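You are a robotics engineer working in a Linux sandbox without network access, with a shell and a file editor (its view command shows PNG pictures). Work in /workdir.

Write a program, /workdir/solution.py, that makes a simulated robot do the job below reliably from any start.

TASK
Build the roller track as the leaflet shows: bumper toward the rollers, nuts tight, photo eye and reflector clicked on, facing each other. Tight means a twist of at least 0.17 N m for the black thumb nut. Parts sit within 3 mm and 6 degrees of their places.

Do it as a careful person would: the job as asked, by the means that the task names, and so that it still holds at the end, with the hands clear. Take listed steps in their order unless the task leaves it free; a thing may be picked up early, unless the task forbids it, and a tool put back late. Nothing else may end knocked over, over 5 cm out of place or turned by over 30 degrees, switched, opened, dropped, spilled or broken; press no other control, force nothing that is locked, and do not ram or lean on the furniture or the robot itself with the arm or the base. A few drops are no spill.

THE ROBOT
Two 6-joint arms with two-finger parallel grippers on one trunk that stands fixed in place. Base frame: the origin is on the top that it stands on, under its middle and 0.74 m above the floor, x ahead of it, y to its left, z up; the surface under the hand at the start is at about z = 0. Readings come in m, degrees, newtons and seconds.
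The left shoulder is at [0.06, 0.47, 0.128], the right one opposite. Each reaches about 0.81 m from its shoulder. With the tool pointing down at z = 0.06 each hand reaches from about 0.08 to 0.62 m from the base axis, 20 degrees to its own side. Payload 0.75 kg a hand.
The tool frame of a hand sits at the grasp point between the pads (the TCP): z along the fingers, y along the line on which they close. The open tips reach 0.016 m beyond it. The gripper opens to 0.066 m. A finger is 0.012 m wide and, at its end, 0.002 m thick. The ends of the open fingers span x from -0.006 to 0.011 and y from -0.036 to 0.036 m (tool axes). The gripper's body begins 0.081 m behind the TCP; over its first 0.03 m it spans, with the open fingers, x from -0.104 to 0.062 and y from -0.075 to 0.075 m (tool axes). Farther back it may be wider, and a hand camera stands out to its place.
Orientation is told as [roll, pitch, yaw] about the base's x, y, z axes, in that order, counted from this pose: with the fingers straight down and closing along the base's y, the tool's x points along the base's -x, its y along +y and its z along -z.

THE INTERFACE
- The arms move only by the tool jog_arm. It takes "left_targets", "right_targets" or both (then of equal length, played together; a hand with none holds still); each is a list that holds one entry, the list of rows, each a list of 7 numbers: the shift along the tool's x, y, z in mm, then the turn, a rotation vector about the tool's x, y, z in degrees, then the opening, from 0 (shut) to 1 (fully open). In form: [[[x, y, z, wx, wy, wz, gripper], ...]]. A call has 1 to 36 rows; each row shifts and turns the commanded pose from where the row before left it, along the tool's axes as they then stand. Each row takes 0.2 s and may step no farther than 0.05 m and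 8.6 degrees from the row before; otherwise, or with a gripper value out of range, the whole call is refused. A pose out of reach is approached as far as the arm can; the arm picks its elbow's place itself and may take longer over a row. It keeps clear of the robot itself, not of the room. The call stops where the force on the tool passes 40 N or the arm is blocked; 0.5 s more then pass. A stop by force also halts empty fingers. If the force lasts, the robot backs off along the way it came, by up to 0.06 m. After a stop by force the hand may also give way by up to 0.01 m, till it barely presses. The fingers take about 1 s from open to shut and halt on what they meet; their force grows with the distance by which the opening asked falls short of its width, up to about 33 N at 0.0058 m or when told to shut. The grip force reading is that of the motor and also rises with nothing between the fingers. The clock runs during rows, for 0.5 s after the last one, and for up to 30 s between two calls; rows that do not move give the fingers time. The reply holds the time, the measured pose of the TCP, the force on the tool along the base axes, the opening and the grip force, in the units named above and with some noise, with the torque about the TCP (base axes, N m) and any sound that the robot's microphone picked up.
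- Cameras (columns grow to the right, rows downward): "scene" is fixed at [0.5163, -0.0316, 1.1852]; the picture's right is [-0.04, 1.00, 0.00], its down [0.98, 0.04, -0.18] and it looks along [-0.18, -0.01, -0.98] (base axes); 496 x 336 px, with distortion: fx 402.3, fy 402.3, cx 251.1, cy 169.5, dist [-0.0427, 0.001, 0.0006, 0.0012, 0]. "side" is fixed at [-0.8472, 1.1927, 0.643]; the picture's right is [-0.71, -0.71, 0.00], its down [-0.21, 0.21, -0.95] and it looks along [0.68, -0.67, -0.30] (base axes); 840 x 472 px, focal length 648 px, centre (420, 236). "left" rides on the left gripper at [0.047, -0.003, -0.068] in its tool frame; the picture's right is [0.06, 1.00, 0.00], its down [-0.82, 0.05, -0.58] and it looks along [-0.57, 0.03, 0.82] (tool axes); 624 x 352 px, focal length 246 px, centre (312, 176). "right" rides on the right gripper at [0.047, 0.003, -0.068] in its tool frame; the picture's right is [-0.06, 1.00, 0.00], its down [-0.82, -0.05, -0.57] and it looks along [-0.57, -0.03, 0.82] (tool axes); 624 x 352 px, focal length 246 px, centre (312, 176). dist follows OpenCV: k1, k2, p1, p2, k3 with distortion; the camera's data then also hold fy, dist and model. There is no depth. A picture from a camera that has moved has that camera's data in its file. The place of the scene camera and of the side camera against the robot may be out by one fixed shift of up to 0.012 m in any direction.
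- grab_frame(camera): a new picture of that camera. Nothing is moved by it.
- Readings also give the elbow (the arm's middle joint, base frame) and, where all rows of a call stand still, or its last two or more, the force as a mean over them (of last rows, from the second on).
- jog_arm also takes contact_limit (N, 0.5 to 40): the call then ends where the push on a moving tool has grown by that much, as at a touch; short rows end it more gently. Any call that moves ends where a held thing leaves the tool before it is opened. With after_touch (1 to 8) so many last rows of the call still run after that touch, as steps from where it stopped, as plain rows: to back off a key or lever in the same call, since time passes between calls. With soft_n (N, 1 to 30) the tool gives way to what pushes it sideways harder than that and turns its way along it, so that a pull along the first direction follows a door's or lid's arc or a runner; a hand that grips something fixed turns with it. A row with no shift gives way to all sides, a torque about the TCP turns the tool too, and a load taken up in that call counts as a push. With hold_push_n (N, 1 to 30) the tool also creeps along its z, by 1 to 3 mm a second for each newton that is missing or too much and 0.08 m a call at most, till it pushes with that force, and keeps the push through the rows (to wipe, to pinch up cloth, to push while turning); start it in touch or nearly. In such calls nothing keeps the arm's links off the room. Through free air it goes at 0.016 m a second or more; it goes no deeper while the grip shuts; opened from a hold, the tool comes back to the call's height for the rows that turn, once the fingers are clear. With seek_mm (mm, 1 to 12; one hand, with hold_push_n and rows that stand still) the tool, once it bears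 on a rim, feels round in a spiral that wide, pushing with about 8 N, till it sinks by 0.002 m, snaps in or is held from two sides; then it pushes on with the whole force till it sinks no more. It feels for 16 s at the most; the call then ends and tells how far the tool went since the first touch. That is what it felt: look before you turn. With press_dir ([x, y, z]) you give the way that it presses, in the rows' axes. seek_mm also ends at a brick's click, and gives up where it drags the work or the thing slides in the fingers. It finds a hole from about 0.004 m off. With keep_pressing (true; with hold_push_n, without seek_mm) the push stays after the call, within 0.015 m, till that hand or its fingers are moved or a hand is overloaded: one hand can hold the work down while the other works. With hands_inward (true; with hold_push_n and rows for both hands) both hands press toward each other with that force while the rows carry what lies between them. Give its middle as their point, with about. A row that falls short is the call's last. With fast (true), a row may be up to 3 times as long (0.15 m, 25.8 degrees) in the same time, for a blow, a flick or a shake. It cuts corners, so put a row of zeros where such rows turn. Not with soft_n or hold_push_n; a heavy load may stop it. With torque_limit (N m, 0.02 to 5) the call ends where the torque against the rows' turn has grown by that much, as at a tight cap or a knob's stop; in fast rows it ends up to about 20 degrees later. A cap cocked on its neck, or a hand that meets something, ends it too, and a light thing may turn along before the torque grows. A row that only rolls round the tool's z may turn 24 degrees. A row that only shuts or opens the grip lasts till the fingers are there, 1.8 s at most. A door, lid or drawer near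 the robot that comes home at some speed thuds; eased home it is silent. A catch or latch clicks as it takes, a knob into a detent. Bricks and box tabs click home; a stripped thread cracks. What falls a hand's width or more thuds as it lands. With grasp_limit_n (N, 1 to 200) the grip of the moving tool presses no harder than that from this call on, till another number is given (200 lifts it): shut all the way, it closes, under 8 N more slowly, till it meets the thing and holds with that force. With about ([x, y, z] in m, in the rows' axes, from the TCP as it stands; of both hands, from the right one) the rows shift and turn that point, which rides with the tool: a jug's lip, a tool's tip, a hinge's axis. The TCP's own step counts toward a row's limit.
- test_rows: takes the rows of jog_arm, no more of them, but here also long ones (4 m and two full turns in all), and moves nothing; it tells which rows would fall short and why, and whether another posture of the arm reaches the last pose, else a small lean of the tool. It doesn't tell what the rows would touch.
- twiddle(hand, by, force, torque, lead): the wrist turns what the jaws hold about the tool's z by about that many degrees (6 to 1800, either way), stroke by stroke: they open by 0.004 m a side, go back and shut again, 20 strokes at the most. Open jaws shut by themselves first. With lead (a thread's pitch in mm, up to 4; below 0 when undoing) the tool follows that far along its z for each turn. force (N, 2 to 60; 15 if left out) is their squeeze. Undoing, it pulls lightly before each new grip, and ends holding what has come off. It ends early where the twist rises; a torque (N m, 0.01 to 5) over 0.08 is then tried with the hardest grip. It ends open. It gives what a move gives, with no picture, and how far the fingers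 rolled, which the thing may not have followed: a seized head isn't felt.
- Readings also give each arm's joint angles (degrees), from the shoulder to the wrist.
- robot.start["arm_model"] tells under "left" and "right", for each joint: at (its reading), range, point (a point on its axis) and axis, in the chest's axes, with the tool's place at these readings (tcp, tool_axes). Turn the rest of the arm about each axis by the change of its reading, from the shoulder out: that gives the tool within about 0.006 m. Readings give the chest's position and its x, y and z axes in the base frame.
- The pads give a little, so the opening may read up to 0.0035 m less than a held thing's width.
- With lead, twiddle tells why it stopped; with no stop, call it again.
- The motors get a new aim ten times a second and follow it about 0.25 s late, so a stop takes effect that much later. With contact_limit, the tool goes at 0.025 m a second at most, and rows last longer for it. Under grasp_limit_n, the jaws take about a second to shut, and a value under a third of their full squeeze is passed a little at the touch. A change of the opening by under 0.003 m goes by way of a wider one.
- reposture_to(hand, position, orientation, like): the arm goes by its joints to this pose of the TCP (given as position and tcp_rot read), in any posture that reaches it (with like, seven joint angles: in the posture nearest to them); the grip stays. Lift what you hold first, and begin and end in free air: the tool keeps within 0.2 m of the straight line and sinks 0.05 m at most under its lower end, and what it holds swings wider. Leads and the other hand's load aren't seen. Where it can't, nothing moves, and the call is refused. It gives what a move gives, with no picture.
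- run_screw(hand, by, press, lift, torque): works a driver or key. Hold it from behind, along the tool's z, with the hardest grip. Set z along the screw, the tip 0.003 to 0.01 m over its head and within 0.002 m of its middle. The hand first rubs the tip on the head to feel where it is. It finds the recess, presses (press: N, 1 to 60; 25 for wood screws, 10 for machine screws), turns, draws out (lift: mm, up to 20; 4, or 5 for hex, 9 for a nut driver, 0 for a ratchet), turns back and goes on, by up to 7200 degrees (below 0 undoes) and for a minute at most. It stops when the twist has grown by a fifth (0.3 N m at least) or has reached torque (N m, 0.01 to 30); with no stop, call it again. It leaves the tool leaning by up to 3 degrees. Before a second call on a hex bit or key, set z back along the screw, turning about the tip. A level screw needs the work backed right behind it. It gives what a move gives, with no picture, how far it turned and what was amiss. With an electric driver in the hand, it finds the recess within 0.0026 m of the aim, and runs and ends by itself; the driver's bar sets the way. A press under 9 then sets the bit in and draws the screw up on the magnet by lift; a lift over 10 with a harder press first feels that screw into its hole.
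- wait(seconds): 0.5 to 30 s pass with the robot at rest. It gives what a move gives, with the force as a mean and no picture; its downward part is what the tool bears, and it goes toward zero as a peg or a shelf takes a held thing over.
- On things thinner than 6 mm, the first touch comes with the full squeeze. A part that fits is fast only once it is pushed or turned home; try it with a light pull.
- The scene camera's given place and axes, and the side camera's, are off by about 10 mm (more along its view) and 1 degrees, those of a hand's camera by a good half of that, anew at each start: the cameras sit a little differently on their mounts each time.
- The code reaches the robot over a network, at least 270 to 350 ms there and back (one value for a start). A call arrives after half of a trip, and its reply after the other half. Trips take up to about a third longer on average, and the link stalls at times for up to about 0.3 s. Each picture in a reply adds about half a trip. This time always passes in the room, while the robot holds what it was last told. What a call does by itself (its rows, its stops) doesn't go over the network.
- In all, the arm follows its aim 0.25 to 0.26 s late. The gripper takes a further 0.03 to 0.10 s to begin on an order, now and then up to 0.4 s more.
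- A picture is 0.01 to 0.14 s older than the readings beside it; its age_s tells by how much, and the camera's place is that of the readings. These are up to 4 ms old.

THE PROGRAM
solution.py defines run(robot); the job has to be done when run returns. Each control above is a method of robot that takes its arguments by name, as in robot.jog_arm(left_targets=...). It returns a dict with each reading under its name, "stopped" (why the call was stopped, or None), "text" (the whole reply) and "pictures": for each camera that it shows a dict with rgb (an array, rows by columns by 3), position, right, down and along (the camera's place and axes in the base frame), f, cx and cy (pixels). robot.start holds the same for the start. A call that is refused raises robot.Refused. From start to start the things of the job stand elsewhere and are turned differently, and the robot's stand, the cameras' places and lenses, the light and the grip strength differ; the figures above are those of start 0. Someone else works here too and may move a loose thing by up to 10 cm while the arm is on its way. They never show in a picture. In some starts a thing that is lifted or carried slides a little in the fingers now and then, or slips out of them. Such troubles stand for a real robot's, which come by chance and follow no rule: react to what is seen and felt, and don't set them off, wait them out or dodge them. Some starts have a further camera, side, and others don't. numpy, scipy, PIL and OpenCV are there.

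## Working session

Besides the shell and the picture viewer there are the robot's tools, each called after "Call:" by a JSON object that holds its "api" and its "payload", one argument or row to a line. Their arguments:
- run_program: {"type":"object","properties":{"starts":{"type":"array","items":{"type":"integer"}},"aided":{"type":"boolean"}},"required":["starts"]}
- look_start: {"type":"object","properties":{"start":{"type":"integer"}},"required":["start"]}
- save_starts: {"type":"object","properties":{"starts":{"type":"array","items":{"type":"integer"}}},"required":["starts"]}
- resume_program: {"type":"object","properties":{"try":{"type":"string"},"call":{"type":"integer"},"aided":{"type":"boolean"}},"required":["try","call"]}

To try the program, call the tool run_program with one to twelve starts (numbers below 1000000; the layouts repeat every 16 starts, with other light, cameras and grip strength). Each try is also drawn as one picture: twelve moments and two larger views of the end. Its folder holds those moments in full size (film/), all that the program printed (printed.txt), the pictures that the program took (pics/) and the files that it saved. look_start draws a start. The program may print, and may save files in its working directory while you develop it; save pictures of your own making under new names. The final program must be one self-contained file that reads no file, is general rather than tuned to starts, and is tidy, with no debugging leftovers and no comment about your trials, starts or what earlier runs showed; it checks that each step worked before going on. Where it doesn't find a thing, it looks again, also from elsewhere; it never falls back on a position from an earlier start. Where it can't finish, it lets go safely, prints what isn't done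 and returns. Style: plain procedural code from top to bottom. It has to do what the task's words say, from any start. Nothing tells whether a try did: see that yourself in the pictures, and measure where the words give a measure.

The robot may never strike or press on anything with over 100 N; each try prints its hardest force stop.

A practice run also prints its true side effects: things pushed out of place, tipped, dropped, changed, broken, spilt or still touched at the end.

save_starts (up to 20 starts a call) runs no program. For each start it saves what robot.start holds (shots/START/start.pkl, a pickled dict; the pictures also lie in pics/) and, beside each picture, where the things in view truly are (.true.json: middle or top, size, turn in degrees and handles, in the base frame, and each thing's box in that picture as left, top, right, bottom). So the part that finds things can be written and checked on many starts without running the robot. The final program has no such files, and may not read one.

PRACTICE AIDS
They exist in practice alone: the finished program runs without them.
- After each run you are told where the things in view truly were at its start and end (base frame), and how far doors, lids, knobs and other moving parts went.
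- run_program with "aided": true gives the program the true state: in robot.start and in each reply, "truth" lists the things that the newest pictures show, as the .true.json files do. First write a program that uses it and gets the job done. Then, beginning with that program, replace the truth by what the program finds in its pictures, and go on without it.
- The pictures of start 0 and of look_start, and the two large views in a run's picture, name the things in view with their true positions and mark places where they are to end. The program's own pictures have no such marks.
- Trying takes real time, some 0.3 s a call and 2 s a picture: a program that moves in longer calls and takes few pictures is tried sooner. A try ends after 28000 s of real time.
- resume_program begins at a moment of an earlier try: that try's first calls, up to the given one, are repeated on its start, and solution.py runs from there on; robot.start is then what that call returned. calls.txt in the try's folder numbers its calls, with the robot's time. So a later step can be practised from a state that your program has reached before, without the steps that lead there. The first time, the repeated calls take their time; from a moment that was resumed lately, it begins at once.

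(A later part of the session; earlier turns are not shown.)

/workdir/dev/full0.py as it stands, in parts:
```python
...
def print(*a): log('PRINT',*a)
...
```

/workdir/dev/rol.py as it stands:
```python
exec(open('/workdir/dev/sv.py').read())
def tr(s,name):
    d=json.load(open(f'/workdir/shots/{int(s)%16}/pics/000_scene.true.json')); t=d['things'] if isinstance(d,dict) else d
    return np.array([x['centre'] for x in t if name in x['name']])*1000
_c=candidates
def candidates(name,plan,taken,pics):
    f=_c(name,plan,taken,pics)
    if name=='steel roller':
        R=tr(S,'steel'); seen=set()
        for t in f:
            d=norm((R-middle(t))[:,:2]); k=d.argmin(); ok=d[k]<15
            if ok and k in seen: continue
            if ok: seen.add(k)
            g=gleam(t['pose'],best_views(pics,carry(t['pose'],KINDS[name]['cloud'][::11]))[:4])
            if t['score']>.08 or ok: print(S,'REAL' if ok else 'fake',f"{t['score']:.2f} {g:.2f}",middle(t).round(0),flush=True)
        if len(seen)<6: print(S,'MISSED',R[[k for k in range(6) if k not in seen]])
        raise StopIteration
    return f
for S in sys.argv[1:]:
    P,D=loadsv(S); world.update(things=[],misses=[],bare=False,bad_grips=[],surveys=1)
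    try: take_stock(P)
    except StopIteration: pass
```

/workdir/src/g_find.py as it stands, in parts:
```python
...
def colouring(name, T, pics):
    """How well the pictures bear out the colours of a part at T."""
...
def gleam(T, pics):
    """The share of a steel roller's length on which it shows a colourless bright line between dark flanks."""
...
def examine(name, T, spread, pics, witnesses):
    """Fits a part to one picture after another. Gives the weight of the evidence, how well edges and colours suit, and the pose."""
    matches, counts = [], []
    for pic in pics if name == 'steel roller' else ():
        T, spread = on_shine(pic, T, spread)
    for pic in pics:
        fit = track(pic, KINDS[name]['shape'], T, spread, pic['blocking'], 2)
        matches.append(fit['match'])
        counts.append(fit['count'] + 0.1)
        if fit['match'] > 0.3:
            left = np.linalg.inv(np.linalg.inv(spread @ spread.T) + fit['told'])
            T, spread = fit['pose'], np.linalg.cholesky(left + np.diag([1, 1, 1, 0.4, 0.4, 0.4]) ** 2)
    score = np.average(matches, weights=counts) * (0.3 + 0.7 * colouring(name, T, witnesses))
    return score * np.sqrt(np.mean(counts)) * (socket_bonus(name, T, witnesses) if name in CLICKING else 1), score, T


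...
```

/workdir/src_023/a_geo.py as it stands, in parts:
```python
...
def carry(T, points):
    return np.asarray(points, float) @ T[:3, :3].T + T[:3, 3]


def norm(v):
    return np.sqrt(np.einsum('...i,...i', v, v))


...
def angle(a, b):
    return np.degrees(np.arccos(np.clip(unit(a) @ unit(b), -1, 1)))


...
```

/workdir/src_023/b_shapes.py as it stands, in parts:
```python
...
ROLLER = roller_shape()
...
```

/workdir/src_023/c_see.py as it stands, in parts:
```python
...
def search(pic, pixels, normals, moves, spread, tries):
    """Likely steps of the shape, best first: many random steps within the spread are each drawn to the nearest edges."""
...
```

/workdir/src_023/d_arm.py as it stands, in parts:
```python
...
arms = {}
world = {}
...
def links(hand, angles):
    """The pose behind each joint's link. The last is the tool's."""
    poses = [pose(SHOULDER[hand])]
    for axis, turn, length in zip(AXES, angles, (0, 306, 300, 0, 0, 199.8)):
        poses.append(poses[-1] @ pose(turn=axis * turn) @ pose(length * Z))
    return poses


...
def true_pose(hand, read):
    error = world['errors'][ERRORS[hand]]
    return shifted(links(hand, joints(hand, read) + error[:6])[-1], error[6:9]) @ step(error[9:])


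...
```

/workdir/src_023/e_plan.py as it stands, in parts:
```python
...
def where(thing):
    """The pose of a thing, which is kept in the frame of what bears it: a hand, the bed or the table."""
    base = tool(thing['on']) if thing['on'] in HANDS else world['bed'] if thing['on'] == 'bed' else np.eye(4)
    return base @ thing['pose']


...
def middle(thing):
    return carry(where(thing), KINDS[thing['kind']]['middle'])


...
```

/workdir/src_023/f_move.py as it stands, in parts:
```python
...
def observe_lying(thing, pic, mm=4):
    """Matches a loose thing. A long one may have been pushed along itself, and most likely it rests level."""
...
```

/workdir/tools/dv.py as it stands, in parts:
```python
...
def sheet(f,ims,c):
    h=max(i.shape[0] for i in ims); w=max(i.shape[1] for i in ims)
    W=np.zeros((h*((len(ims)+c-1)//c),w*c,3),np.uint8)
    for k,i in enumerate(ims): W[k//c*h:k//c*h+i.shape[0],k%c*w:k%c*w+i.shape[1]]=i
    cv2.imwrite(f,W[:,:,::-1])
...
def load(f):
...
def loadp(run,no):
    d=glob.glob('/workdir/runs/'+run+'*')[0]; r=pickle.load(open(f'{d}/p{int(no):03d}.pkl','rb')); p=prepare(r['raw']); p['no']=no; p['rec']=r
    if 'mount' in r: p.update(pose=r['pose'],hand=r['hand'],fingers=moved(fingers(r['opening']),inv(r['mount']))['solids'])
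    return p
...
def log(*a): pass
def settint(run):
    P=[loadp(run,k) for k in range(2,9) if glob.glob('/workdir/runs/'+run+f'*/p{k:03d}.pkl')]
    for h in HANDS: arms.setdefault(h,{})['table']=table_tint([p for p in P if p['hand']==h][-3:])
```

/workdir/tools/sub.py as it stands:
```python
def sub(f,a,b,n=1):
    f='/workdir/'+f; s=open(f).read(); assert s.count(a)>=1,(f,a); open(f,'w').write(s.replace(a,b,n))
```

```bash
cd /workdir && python - <<'E'
exec(open('tools/sub.py').read())
sub('src/g_find.py','''    score = np.average(matches, weights=counts) * (0.3 + 0.7 * colouring(name, T, witnesses))
''','''    score = np.average(matches, weights=counts) * (0.3 + 0.7 * colouring(name, T, witnesses)) * (gleam(T, witnesses) if name == 'steel roller' else 1)
''')
E
sed -i 's/middle(t).round(0),flush/middle(t).round(0),(middle(t)-R[k]).round(0),flush/' dev/rol.py
(python dev/rol.py 32 49 66 51 36 37 54 39 70 91 > /tmp/a.txt &  python dev/rol.py 56 41 58 59 28 29 62 31 88 68 > /tmp/b.txt; wait); cat /tmp/a.txt /tmp/b.txt | grep -v REAL | sort -k3 -r | head -12; cat /tmp/a.txt /tmp/b.txt | grep REAL | sort -k3 | head -8;  cat /tmp/a.txt /tmp/b.txt | grep REAL | sort -k4 | head -8
```

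```text
36 fake 0.14 0.40 [211. 366.  11.] [-217.  402.    1.]
58 fake 0.11 0.91 [ 404. -318.   20.] [-5. 26.  2.]
68 fake 0.11 0.53 [ 439. -427.   12.] [  4. -83.  -6.]
70 fake 0.10 0.31 [259. 411.   6.] [112. 654.  -4.]
41 fake 0.10 0.31 [252. 414.  10.] [156. 601.   0.]
28 fake 0.10 0.30 [318. 412.   6.] [215. 644.  -4.]
31 fake 0.09 0.39 [262. 423.  23.] [ 75. 650.   7.]
51 fake 0.09 0.35 [436. 417.   8.] [ 27. 711. -10.]
36 fake 0.08 0.40 [318. 365.  14.] [-110.  401.    4.]
91 fake 0.08 0.33 [255. 415.  11.] [122. 579.   1.]
59 REAL 0.16 0.54 [ 363. -294.   15.] [-8. -0. -3.]
56 REAL 0.19 0.60 [ 363. -295.   15.] [-8. -1. -3.]
49 REAL 0.19 0.63 [ 610. -241.    6.] [ 5.  8. -4.]
32 REAL 0.19 0.99 [ 199. -192.   14.] [-2. -3.  4.]
59 REAL 0.20 0.99 [ 534. -204.   15.] [-2.  1.  5.]
28 REAL 0.20 0.99 [ 642. -371.   14.] [-1. -8.  4.]
59 REAL 0.21 0.99 [ 133. -164.   10.] [-0.  0.  0.]
31 REAL 0.22 0.99 [ 188. -225.   21.] [1. 2. 5.]
59 REAL 0.16 0.54 [ 363. -294.   15.] [-8. -0. -3.]
56 REAL 0.19 0.60 [ 363. -295.   15.] [-8. -1. -3.]
49 REAL 0.19 0.63 [ 610. -241.    6.] [ 5.  8. -4.]
58 REAL 0.33 0.89 [ 612. -497.   10.] [-4. -4.  0.]
56 REAL 0.33 0.89 [ 637. -390.    9.] [-1.  1. -1.]
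62 REAL 0.26 0.92 [ 647. -299.   13.] [0. 2. 3.]
36 REAL 0.43 0.93 [ 322. -586.   10.] [-5.  1. -0.]
68 REAL 0.38 0.93 [ 323. -588.   10.] [-4. -1. -0.]
```

```bash
cd /workdir && cat > dev/tmp.py <<'E'
exec(open('/workdir/tools/dv.py').read())
import re
out=[]
for d in sorted(glob.glob('/workdir/runs/02[23]_start*')):
    run=d.split('/')[-1]; settint(run); L=open(d+'/log.txt').read().split('\n'); kind=None; last=None
    for l in L:
        if 'PLAN' in l: kind=l.split('PLAN ')[1][:5]; last=None
        m=re.search(r' p(\d+) ROLLER m([\d.]+)',l)
        if m and kind=='steel':
            no=int(m.group(1))
            if last is None or last[0]!=no: last=[no]
        if '] hold ' in l and kind=='steel' and last:
            try: p=loadp(run,last[0])
            except Exception: continue
            F=[f for f in p['rec']['fits'] if f['name']=='ROLLER']; T0=p['pose']@F[0]['prior']
            F=[f for f in F if norm((p['pose']@f['prior'])[:3,3]-T0[:3,3])<25]
            f=max(F,key=lambda f:f['match']); T=p['pose']@f['view']
            out.append((gleam(T,[p]),run,last[0],f['match'],T[:3,3].round(0),l.split('TRUE-est')[-1][:30])); kind=None
for o in sorted(out,key=lambda o:o[0])[:40]: print(f'{o[0]:.2f}',*o[1:])
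print(len(out))
E
python dev/tmp.py
```

```text
0
```

```bash
cd /workdir && grep -n "PLAN steel" -A14 runs/022_start80/log.txt | head -40; ls runs/022_start80 | head; ls runs | tail -22
```

```text
120:[164 373s] PLAN steel roller right 0.24454246665190574 False False [ 570.56 -469.28   14.08] lean 0.22190946577814363 x 16.8000000000064
121-[167 388s] hold 0.0 36 pegs 0 TRUE-est [ 0.6 -0.8  0.4] yaw 141 tilt 0
122-[169 392s]   hold_at 1 [-0.4  0.  -0.1]
123-[170 393s] at grip [-0.6  -0.16  1.86  0.2  -0.21  0.21]
124-[171 394s] closed 18.9 20
125-[172 396s] place 0.1444462142389016 30 lean 15.000398198681278 TRUE-est [ 1.4 -1.4  0.4] yaw 141 tilt 3
126-[175 409s]   p54 BED m0.49 n1156 [ 0.44 -0.23 -0.35 -0.02 -0.04 -0.12] sd [0.1 0.1 0.4 0.2 0.2 0.1] 0.1s
127-[177 412s]   p55 BED m0.47 n482 [-0.02 -0.07 -0.    0.02 -0.09  0.05] sd [0.1 0.1 0.2 0.1 0.1 0.1] 0.1s
128-[178 413s]   hold_at 1 [-0.3 -0.5 -0.2]
129-[178 413s] hover ['right'] [-0.01 -0.44 20.2  -0.39 -0.43 20.84] TRUE-est [ 0.8 -0.2  0.4] yaw -1 tilt 11
130-[180 415s]   p56 BED m0.50 n447 [-0.08 -0.03 -0.23  0.03 -0.08  0.05] sd [0.1 0.1 0.2 0.1 0.1 0.1] 0.0s
131-[180 415s] down 17 [-0.86 -0.51  8.14 -0.59 -0.51  8.07] TRUE-est [ 0.3  0.  -0.2] yaw 0 tilt 11
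132-[182 417s]   p57 BED m0.51 n449 [ 0.12  0.22 -0.06  0.   -0.04  0.01] sd [0.1 0.1 0.2 0.1 0.1 0.1] 0.1s
133-[182 417s] down 11 [ 0.12 -1.38  3.02  0.48 -1.38  2.21] TRUE-est [ 0.3  0.7 -0.7] yaw 0 tilt 12
134-[183 419s] seated 2 [ 0.95 -0.57  0.39  0.78 -0.57 -0.02] [ -5.3 -11.1   3. ] TRUE-est [ 0.7 -0.3 -0.2] yaw 0 tilt 11
--
139:[186 423s] PLAN steel roller right 0.2222301312586018 False False [ 444.87 -520.94    7.78] lean 0.2310540966083369 x 16.8000000000064
140-[189 435s] hold 0.0 36 pegs 0 TRUE-est [ 1.8 -1.2  0.5] yaw 178 tilt 0
141-[191 438s]   hold_at 1 [ 1.2 -0.4  0.3]
142-[192 440s] at grip [ 0.25 -0.5   1.45  0.14 -0.11  0.11]
143-[193 441s] closed 18.9 20
144-[194 443s] place 0.14444445118007418 30 lean 15.000001515730414 TRUE-est [ 1.4 -2.   0.3] yaw 178 tilt 5
145-[197 453s]   p60 BED m0.49 n1471 [ 0.02  0.02 -0.45 -0.01 -0.09 -0.  ] sd [0.1 0.1 0.3 0.2 0.1 0.1] 0.0s
146-[199 455s]   p61 BED m0.51 n688 [ 0.15 -0.31 -0.09 -0.04 -0.01 -0.04] sd [0.1 0.1 0.2 0.1 0.1 0.1] 0.1s
147-[202 459s]   hold_at 3 [-0.2 -0.6 -0.6]
148-[202 459s] hover ['right'] [-0.12 -0.58 19.96 -0.32 -0.58 20.38] TRUE-est [ 0.3 -0.2 -0.2] yaw -0 tilt 10
149-[204 461s]   p62 BED m0.51 n581 [ 0.    0.01  0.05 -0.03 -0.04 -0.02] sd [0.1 0.1 0.2 0.1 0.1 0.1] 0.0s
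150-[204 461s] down 17 [-0.54 -1.5   8.22 -0.46 -1.5   8.86] TRUE-est [ 0.4 -0.3 -0.6] yaw 1 tilt 10
151-[206 463s]   p63 BED m0.50 n506 [-0.14 -0.12  0.06 -0.04 -0.03 -0.01] sd [0.1 0.1 0.2 0.1 0.2 0.1] 0.0s
152-[206 463s] down 11 [-0.42 -0.11  2.55 -0.23 -0.11  2.08] TRUE-est [ 0.4 -0.7 -0.4] yaw 1 tilt 10
153-[207 465s] seated 2 [ 0.39  0.84  0.17  0.42  0.84 -0.22] [-1.5 -2.6  4.1] TRUE-est [ 0.8 -0.8 -0. ] yaw 1 tilt 10
--
158:[210 469s] PLAN steel roller right 0.2222339692368 False False [ 272.53 -303.61   17.24] lean 0.2815889706634408 x 16.8000000000064
159-[212 478s] hold 0.0 36 pegs 0 TRUE-est [ 1.1 -1.2  0.5] yaw -120 tilt 11
160-[213 480s]   hold_at 0 [-1.1 -0.9 -0.9]
161-[214 482s] at grip [-0.18  0.61  0.72  0.08  0.15 -0.04]
162-[215 483s] closed 18.9 20
163-[216 485s] place 0.14444779674463293 30 lean 15.000754248793143 TRUE-est [ 1.1 -1.7  0.2] yaw -120 tilt 11
164-[218 493s]   p66 BED m0.49 n1641 [-0.11 -0.3  -0.41 -0.02 -0.06  0.05] sd [0.1 0.1 0.3 0.2 0.1 0.1] 0.0s
165-[220 495s]   p67 BED m0.54 n640 [ 0.34 -0.33 -0.01 -0.09 -0.12 -0.1 ] sd [0.1 0.1 0.1 0.1 0.1 0. ] 0.0s
calls.txt
ck_01.pkl
ck_02.pkl
ck_03.pkl
ck_04.pkl
ck_05.pkl
ck_06.pkl
ck_07.pkl
ck_08.pkl
ck_09.pkl
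021_start59
021_start62
021_start66
022_start80
022_start81
022_start82
022_start83
022_start84
022_start85
022_start86
022_start92
022_start93
022_start95
023_start34
023_start68
023_start70
023_start87
023_start88
023_start89
023_start90
023_start91
023_start94
```

```bash
cd /workdir && cat dev/close.py; python -c "
import pickle
P=pickle.load(open('dev/picks022.pkl','rb')); print(len(P),P[0])"
```

```text
exec(open('/workdir/tools/dv.py').read())
import re
NM={'ROLLER':'roller','STRIP':'strip','RAIL':'rail','STOP':'end stop','NUT':'nut'}
_m=match
def match(*a):
    f=_m(*a); L.append(f); return f
for d in sorted(glob.glob('/workdir/runs/021*')):
    lines=open(d+'/log.txt').read().split('\n'); ck='01'
    for i,l in enumerate(lines):
        if 'CHECKPOINT' in l: ck=l.split()[-1]
        if 'PLAN' in l and 'lean' in l:
            m=re.search(r'  p(\d+) (\w+) m([\d.]+)',lines[i+1])
            if not m: continue
            r=pickle.load(open(f'{d}/p{int(m.group(1)):03d}.pkl','rb'))
            if r['opening']<50: continue
            a,w,n=pickle.load(open(f'{d}/ck_{ck}.pkl','rb')); arms.update(a); world.update(w)
            p=prepare(r['raw']); p['pose']=r['pose']; p['fingers']=moved(fingers(r['opening']),inv(r['mount']))['solids']
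            kind=l.split('PLAN ')[1].split(' left')[0].split(' right')[0]; T=r['pose']@r['fits'][0]['prior']
            th=dict(kind=kind,on='table',pose=T); world['things']=[t for t in world['things'] if t['on'] not in HANDS and norm(middle(t)-middle(th))>12]+[th]
            L=[]; t0=time.process_time(); rest=at_rest(kind,T); seen=observe_lying(th,p); its=KINDS[kind]
            dd=unstep(inv(T)@th['pose']); d2=unstep(inv(L[0]['pose'])@th['pose'])
            print(d[-2:],m.group(1),kind[:6],seen,'free %.2f'%L[0]['match'],'alt %.2f'%max([f['match'] for f in L[1:-1]]+[0]),'rest %.2f'%L[-1]['match'] if rest is not None else 'norest',dd[:3].round(1),'vs free',d2[[0,1,2,4]].round(1),'low %.1f'%carry(L[0]['pose'],its['cloud'])[:,2].min(),'%.1fs'%(time.process_time()-t0))
214 ('022_start80', 'nut', 14, 108, array([ 277.05, -400.07,   11.59]))
```

```bash
cd /workdir && cat > dev/tmp.py <<'E'
exec(open('/workdir/tools/dv.py').read())
import re
out=[]
for d in sorted(glob.glob('/workdir/runs/02[23]_start*')):
    run=d.split('/')[-1]; settint(run); L=open(d+'/log.txt').read().split('\n'); kind=None
    calls={}
    for f in glob.glob(d+'/p*.pkl'):
        r=pickle.load(open(f,'rb')); calls[r['call']]=r['no']
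    ck='01'
    for l in L:
        if 'CHECKPOINT' in l: ck=l.split()[-1]
        if 'PLAN' in l: kind=l.split('PLAN ')[1][:5]; mid=np.array(re.search(r'False \[([^\]]*)\]|True \[([^\]]*)\]',l).group(0).split('[')[1][:-1].split(),float)
        if '] hold ' in l and kind=='steel':
            kind=None; n=int(l[1:].split()[0])
            if n not in calls: continue
            p=loadp(run,calls[n]); a,w,_=pickle.load(open(f'{d}/ck_{ck}.pkl','rb')); arms.update(a); world.update(w)
            th=[t for t in world['things'] if t['kind']=='steel roller' and norm(middle(t)-mid)<5]
            if not th: continue
            th=th[0]; s=observe_lying(th,p); T=where(th)
            out.append((gleam(T,[p]),run,p['no'],s,T[:3,3].round(0),round(angle(p['pose'][:3,2],T[:3,0])),l.split('TRUE-est')[-1][:30]))
for o in sorted(out,key=lambda o:o[0])[:25]: print(f'{o[0]:.2f}',*o[1:])
print(len(out))
E
python dev/tmp.py
```

```text
Traceback (most recent call last):
  File "/workdir/dev/tmp.py", line 19, in <module>
    th=th[0]; s=observe_lying(th,p); T=where(th)
                ~~~~~~~~~~~~~^^^^^^
  File "/workdir/src/f_move.py", line 98, in observe_lying
    best = match(thing, pic, T, loose(T, its['middle'], np.array([mm, mm, 1.5 if its['small'] else mm]), spin_doubt))
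  File "/workdir/src/f_move.py", line 67, in match
    T, spread = on_shine(pic, T, spread)
                ~~~~~~~~^^^^^^^^^^^^^^^^
  File "/workdir/src/g_find.py", line 286, in on_shine
    across, xs, ways, tint = cuts(pic, T)
                             ~~~~^^^^^^^^
  File "/workdir/src/g_find.py", line 271, in cuts
    return across, xs, ways, tints(pic, carry(T, xs[..., None] * X + ways[..., None] * across))
                             ~~~~~^^^^^^^^^^^^^^^^^^^^^^^^^^^^^^^^^^^^^^^^^^^^^^^^^^^^^^^^^^^^^
  File "/workdir/src/g_find.py", line 172, in tints
    tint, usual = raw_tints(pic), arms[pic['hand']]['table']
                                  ~~~~~~~~~~~~~~~~~^^^^^^^^^
KeyError: 'table'
```

```bash
cd /workdir && sed -i "s/arms.update(a); world.update(w)$/[arms[h].update(a[h]) for h in HANDS]; world.update(w)/" dev/tmp.py && python dev/tmp.py
```

```text
0.02 023_start68 179 False [ 244. -606.    9.] 125  [0.8 4.4 0.4] yaw -36 tilt 24
0.02 023_start70 134 True [254. 406.   2.] 125 [423 1064s] hold inf 24 [-4.68
0.02 023_start91 80 True [306. 410.  10.] 125 [251 637s] hold 7.501261886368
0.18 023_start90 108 True [379. -61.  10.] 110 [328 816s] hold inf 24 [-21.14
0.22 022_start86 89 True [315. 120.  10.] 126 [300 716s] hold inf 24 pegs 0 
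0.72 023_start94 94 True [ 646. -300.   10.] 139  [-0.  -2.5 -0.3] yaw 148 tilt
0.82 023_start87 57 True [ 132. -319.   16.] 139  [-0.8 -4.   0.3] yaw -175 til
0.86 022_start85 68 True [ 118. -321.   10.] 140  [0.  1.  0.2] yaw -49 tilt 62
0.93 023_start68 42 True [ 323. -588.   10.] 125  [-1.   2.3  0.3] yaw -32 tilt
0.93 023_start88 65 True [ 334. -293.   17.] 125  [0.  0.1 0.8] yaw 88 tilt 4
0.94 023_start88 58 True [ 296. -511.    9.] 125  [-0.9  0.4  0.8] yaw 83 tilt 
0.94 022_start93 69 True [ 114. -314.   10.] 141  [1.9 2.2 0. ] yaw -59 tilt 0
0.94 023_start94 87 True [475.  -5.  10.] 140  [ 0.5 -0.9  0.2] yaw -79 tilt
0.95 022_start85 50 True [ 262. -295.   18.] 125  [ 1.3 -0.3  0.2] yaw 88 tilt 
0.95 022_start83 39 True [ 372. -523.    7.] 125  [ 0.8 -1.2  3.5] yaw -96 tilt
0.95 023_start87 64 True [ 247. -453.   10.] 125  [-0.1 -5.9  0.2] yaw -95 tilt
0.96 023_start91 42 True [ 492. -463.   14.] 126  [ 0.4 -2.3  1.1] yaw -99 tilt
0.96 022_start86 73 True [496. -88.  10.] 126  [ 0.1  0.4 -0.1] yaw -147 til
0.96 022_start93 45 True [ 332. -295.   18.] 126  [ 0.6  1.3 -0. ] yaw 90 tilt 
0.97 022_start81 75 True [ 610. -244.   11.] 126  [-2.6 -1.6 -0.8] yaw 170 tilt
0.97 022_start84 39 True [ 317. -343.   18.] 124  [ 0.5  0.8 -0. ] yaw 90 tilt 
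0.97 022_start81 51 True [ 267. -308.   18.] 125  [-1.2 -0.  -0.3] yaw -17 tilt
0.97 022_start81 69 True [  81. -302.   10.] 126  [-1.  0. -0.] yaw 25 tilt 0
0.97 022_start80 59 True [ 442. -522.   10.] 125  [ 1.8 -1.2  0.5] yaw 178 tilt
0.97 022_start85 74 True [492.  60.   8.] 138  [-3.  -0.9  1.7] yaw -80 tilt
115
```

```bash
cd /workdir && grep -n "PLAN steel roller right.*323" -A12 runs/023_start68/log.txt | cut -c1-330 | head -30; python - <<'E'
exec(open('/workdir/tools/dv.py').read())
a=cv2.imread('shots/4/pics/000_scene.png')[:,:,::-1]; b=cv2.imread('shots/4/pics/000_side.png')
p=loadp('023_start68',42)
ims=[cv2.resize(a,None,fx=1.7,fy=1.7), cv2.resize(p['rgb'],None,fx=1.5,fy=1.5)]
if b is not None: ims.append(b[:,:,::-1])
sheet('v/a.png',ims,2)
E
```

```text
80:[108 256s] PLAN steel roller right 0.14444672716062873 False False [ 323.25 -588.38    9.67] lean 0.12413031214560985 x 16.8000000000064
81-[110 260s] hold 0.0 36 [-0.18  0.43  0.06] TRUE-est [-1.   2.3  0.3] yaw -32 tilt 0
82-[111 262s]   hold_at 0 [-0.4  0.7 -0.8]
83-[112 264s]   > jog_arm {} F [1.5, -1.3, -5.7] M [-0.12, -0.06, 0.03] open 0.0359 0.1 stops so far: 1, the hardest at 40 N / stopped in row 3 (right hand): the force on the tool passed its limit at 40 N (the readings are from after the stop); the commanded pose is now the measured one
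84-[112 264s] PRINT fit the steel roller: stopped in row 3 (right hand): the force on the tool passed its limit at 40 N (the readings are from after the stop); the commanded pose is now the measured one
85-[113 265s]   > jog_arm {} F [4.1, -2.7, -4.2] M [0.09, 0.11, -0.06] open 0.0421 0.0 stops so far: 1, the hardest at 40 N
86-[114 269s]   > jog_arm {} F [1.3, -0.8, -5.6] M [-0.02, -0.25, -0.02] open 0.0421 0.1 stops so far: 1, the hardest at 40 N
87-[114 269s] PLAN steel roller right 0.22268275433209217 False False [ 356.43 -344.28   18.37] lean 0.13153529246210058 x 16.8000000000064
88-[115 275s]   > jog_arm {} F [1.3, -0.1, 3.9] M [-0.03, 0.21, 0.0] open 0.0559 0.1 stops so far: 1, the hardest at 40 N
89-[116 275s] hold 0.09950842818423722 36 [-0.71  0.02 -0.51] TRUE-est [-0.3  1.7  0.1] yaw 90 tilt 4
90-[117 278s]   > jog_arm {} F [-0.2, 1.5, 4.8] M [-0.17, 0.19, 0.05] open 0.0359 0.1 stops so far: 1, the hardest at 40 N
91-[117 278s]   hold_at 0 [ 0.4 -0.3  1.1]
92-[118 279s]   > jog_arm {} F [-0.4, 0.6, 3.3] M [-0.12, 0.21, 0.04] open 0.0359 0.0 stops so far: 1, the hardest at 40 N
--
520:[446 1077s] PLAN steel roller right 0.22222222222468763 False False [ 323.07 -587.95    9.73] lean 0.00012899895411866067 x 16.8000000000064
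521-[447 1084s]   > jog_arm {} F [-0.6, -0.9, -6.7] M [-0.14, -0.23, 0.01] open 0.0656 0.1 stops so far: 1, the hardest at 40 N
522-[448 1087s]   > jog_arm {} F [1.6, -0.3, 3.6] M [0.11, 0.17, -0.02] open 0.0559 0.2 stops so far: 1, the hardest at 40 N
523-[450 1091s]   > jog_arm {} F [0.5, -1.0, 4.1] M [0.08, 0.17, -0.08] open 0.0659 0.0 stops so far: 1, the hardest at 40 N
524-[451 1091s] PRINT fit the steel roller: the steel roller is not where it was
525-[452 1099s]   > jog_arm {} F [4.9, -5.5, 0.5] M [0.11, 0.03, 0.07] open 0.0659 0.1 stops so far: 1, the hardest at 40 N
526-[454 1104s]   > jog_arm {} F [-0.9, 0.1, 0.4] M [-0.05, -0.24, -0.09] open 0.0659 0.1 stops so far: 1, the hardest at 40 N
527-[456 1110s]   > jog_arm {} F [0.4, 0.3, 4.0] M [0.08, 0.17, -0.14] open 0.0659 0.1 stops so far: 1, the hardest at 40 N
528-[457 1110s]   stock steel roller 0.33 0.32 0.08
529-[457 1110s] PLAN steel roller right 0.3427140790871663 False False [ 246.08 -603.19    6.46] lean 0.04141563056863548 x 16.8000000000064
530-[458 1118s]   > jog_arm {} F [1.2, 0.1, 3.0] M [0.01, 0.16, 0.03] open 0.0559 0.0 stops so far: 1, the hardest at 40 N
531-[459 1118s] hold 0.0 36 [-1.94 -2.79  2.99] TRUE-est [0.2 4.  0.5] yaw 144 tilt 179
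532-[460 1121s]   > jog_arm {} F [1.3, -0.8, 4.0] M [0.11, 0.22, 0.04] open 0.0359 0.2 stops so far: 1, the hardest at 40 N
```

View /workdir/v/a.png

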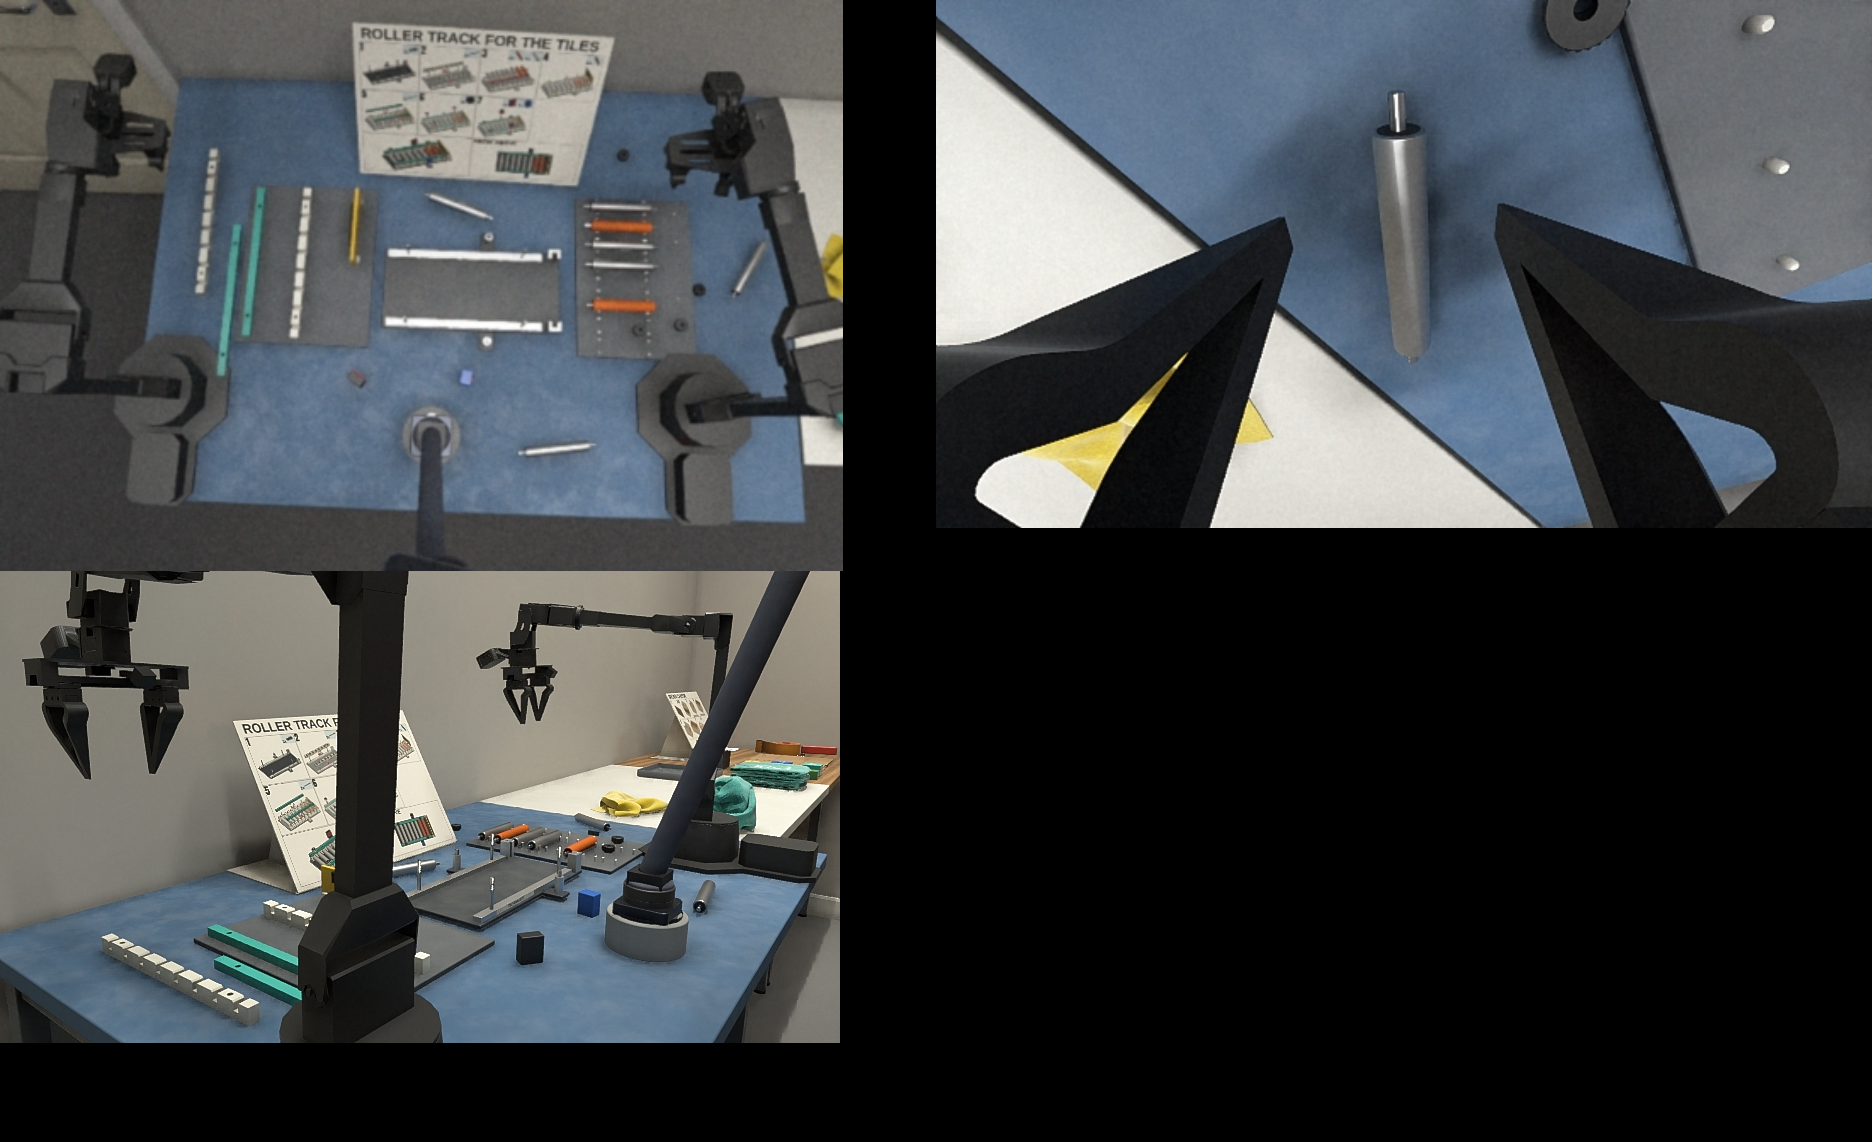

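```bash
cd /workdir && awk '$1>=110 && $1<=114' runs/023_start68/moves.txt; sed -n 110,114p runs/023_start68/calls.txt | cut -c1-400; python - <<'E'
exec(open('/workdir/tools/dv.py').read())
a,w,n=pickle.load(open('runs/023_start68/ck_03.pkl','rb')); arms.update(a); world.update(w)
for l in open('runs/023_start68/moves.txt'):
    f=l.split()
    if 110<=int(f[0])<=114:
        v=np.array(f[6:],float); 
        print(f[0],[ (carry(true_pose(f[2],links(f[2],v[k:k+6])[-1]),16*Z)).round(1) for k in (0,6,12,18)])
print(world['errors'][15:30])
E
grep -h "PLAN steel roller right.*\[ 32.\..* -58" -A6 runs/02[12]*/log.txt | cut -c1-200
```

```text
111 262.5 right follow<close_on 5 0 -23.854 -1.847 123.561 1.148 56.673 9.393 -24.0 -1.92 123.555 1.151 56.569 9.52 -24.414 7.331 122.312 1.472 48.735 9.235 -24.288 7.503 122.279 1.46 49.012 9.255 -0.033 0.03 -0.069 -0.023 0.031 -0.049 1.2 0.2 3.8
112 264.2 right follow<close_on 3 0 -24.288 7.503 122.279 1.46 49.012 9.255 -24.405 7.341 122.313 1.493 48.725 9.227 -24.288 10.082 123.755 1.152 44.456 9.348 -23.745 9.022 122.804 1.456 46.248 9.945 -0.025 0.077 -0.037 0.032 0.049 -0.042 1.5 -1.3 -5.7
113 265.4 right set_grip<draw_back 1 0 -23.745 9.022 122.804 1.456 46.248 9.945 -23.745 9.022 122.804 1.456 46.248 9.945 -23.745 9.022 122.804 1.456 46.248 9.945 -23.723 8.952 122.84 1.43 46.183 9.983 -0.025 0.077 -0.037 0.032 0.049 -0.042 4.1 -2.7 -4.2
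114 268.9 right follow<draw_back 13 0 -23.723 8.952 122.84 1.43 46.183 9.983 -23.745 9.022 122.804 1.456 46.248 9.945 -23.698 -3.379 110.034 1.349 69.88 10.116 -23.554 -3.762 110.912 1.102 69.288 10.74 -0.025 0.077 -0.037 0.032 0.049 -0.042 1.3 -0.8 -5.6
110 260.1 s grab_frame
111 262.5 s jog_arm
112 264.2 s jog_arm
113 265.4 s jog_arm
114 268.9 s jog_arm
111 [array([ 287.1, -568. ,   60.3]), array([ 287.3, -568.7,   60.6]), array([ 309.1, -579.4,   24.1]), array([ 308.3, -578.5,   23.4])]
112 [array([ 308.3, -578.5,   23.4]), array([ 309.2, -579.3,   24. ]), array([ 309.2, -579.8,    5.4]), array([ 312.8, -577.6,   14.1])]
113 [array([ 312.8, -577.6,   14.1]), array([ 312.8, -577.6,   14.1]), array([ 312.8, -577.6,   14.1]), array([ 312.9, -577.7,   14.3])]
114 [array([ 312.9, -577.7,   14.3]), array([ 312.8, -577.6,   14.1]), array([ 315.9, -579.1,  131.9]), array([ 313.6, -578.3,  129.3])]
[ 0.2   0.15 -0.25 -1.31  1.53 -1.33  0.95  1.7  -0.52  0.    0.    0.   -0.    0.   -0.  ]
```

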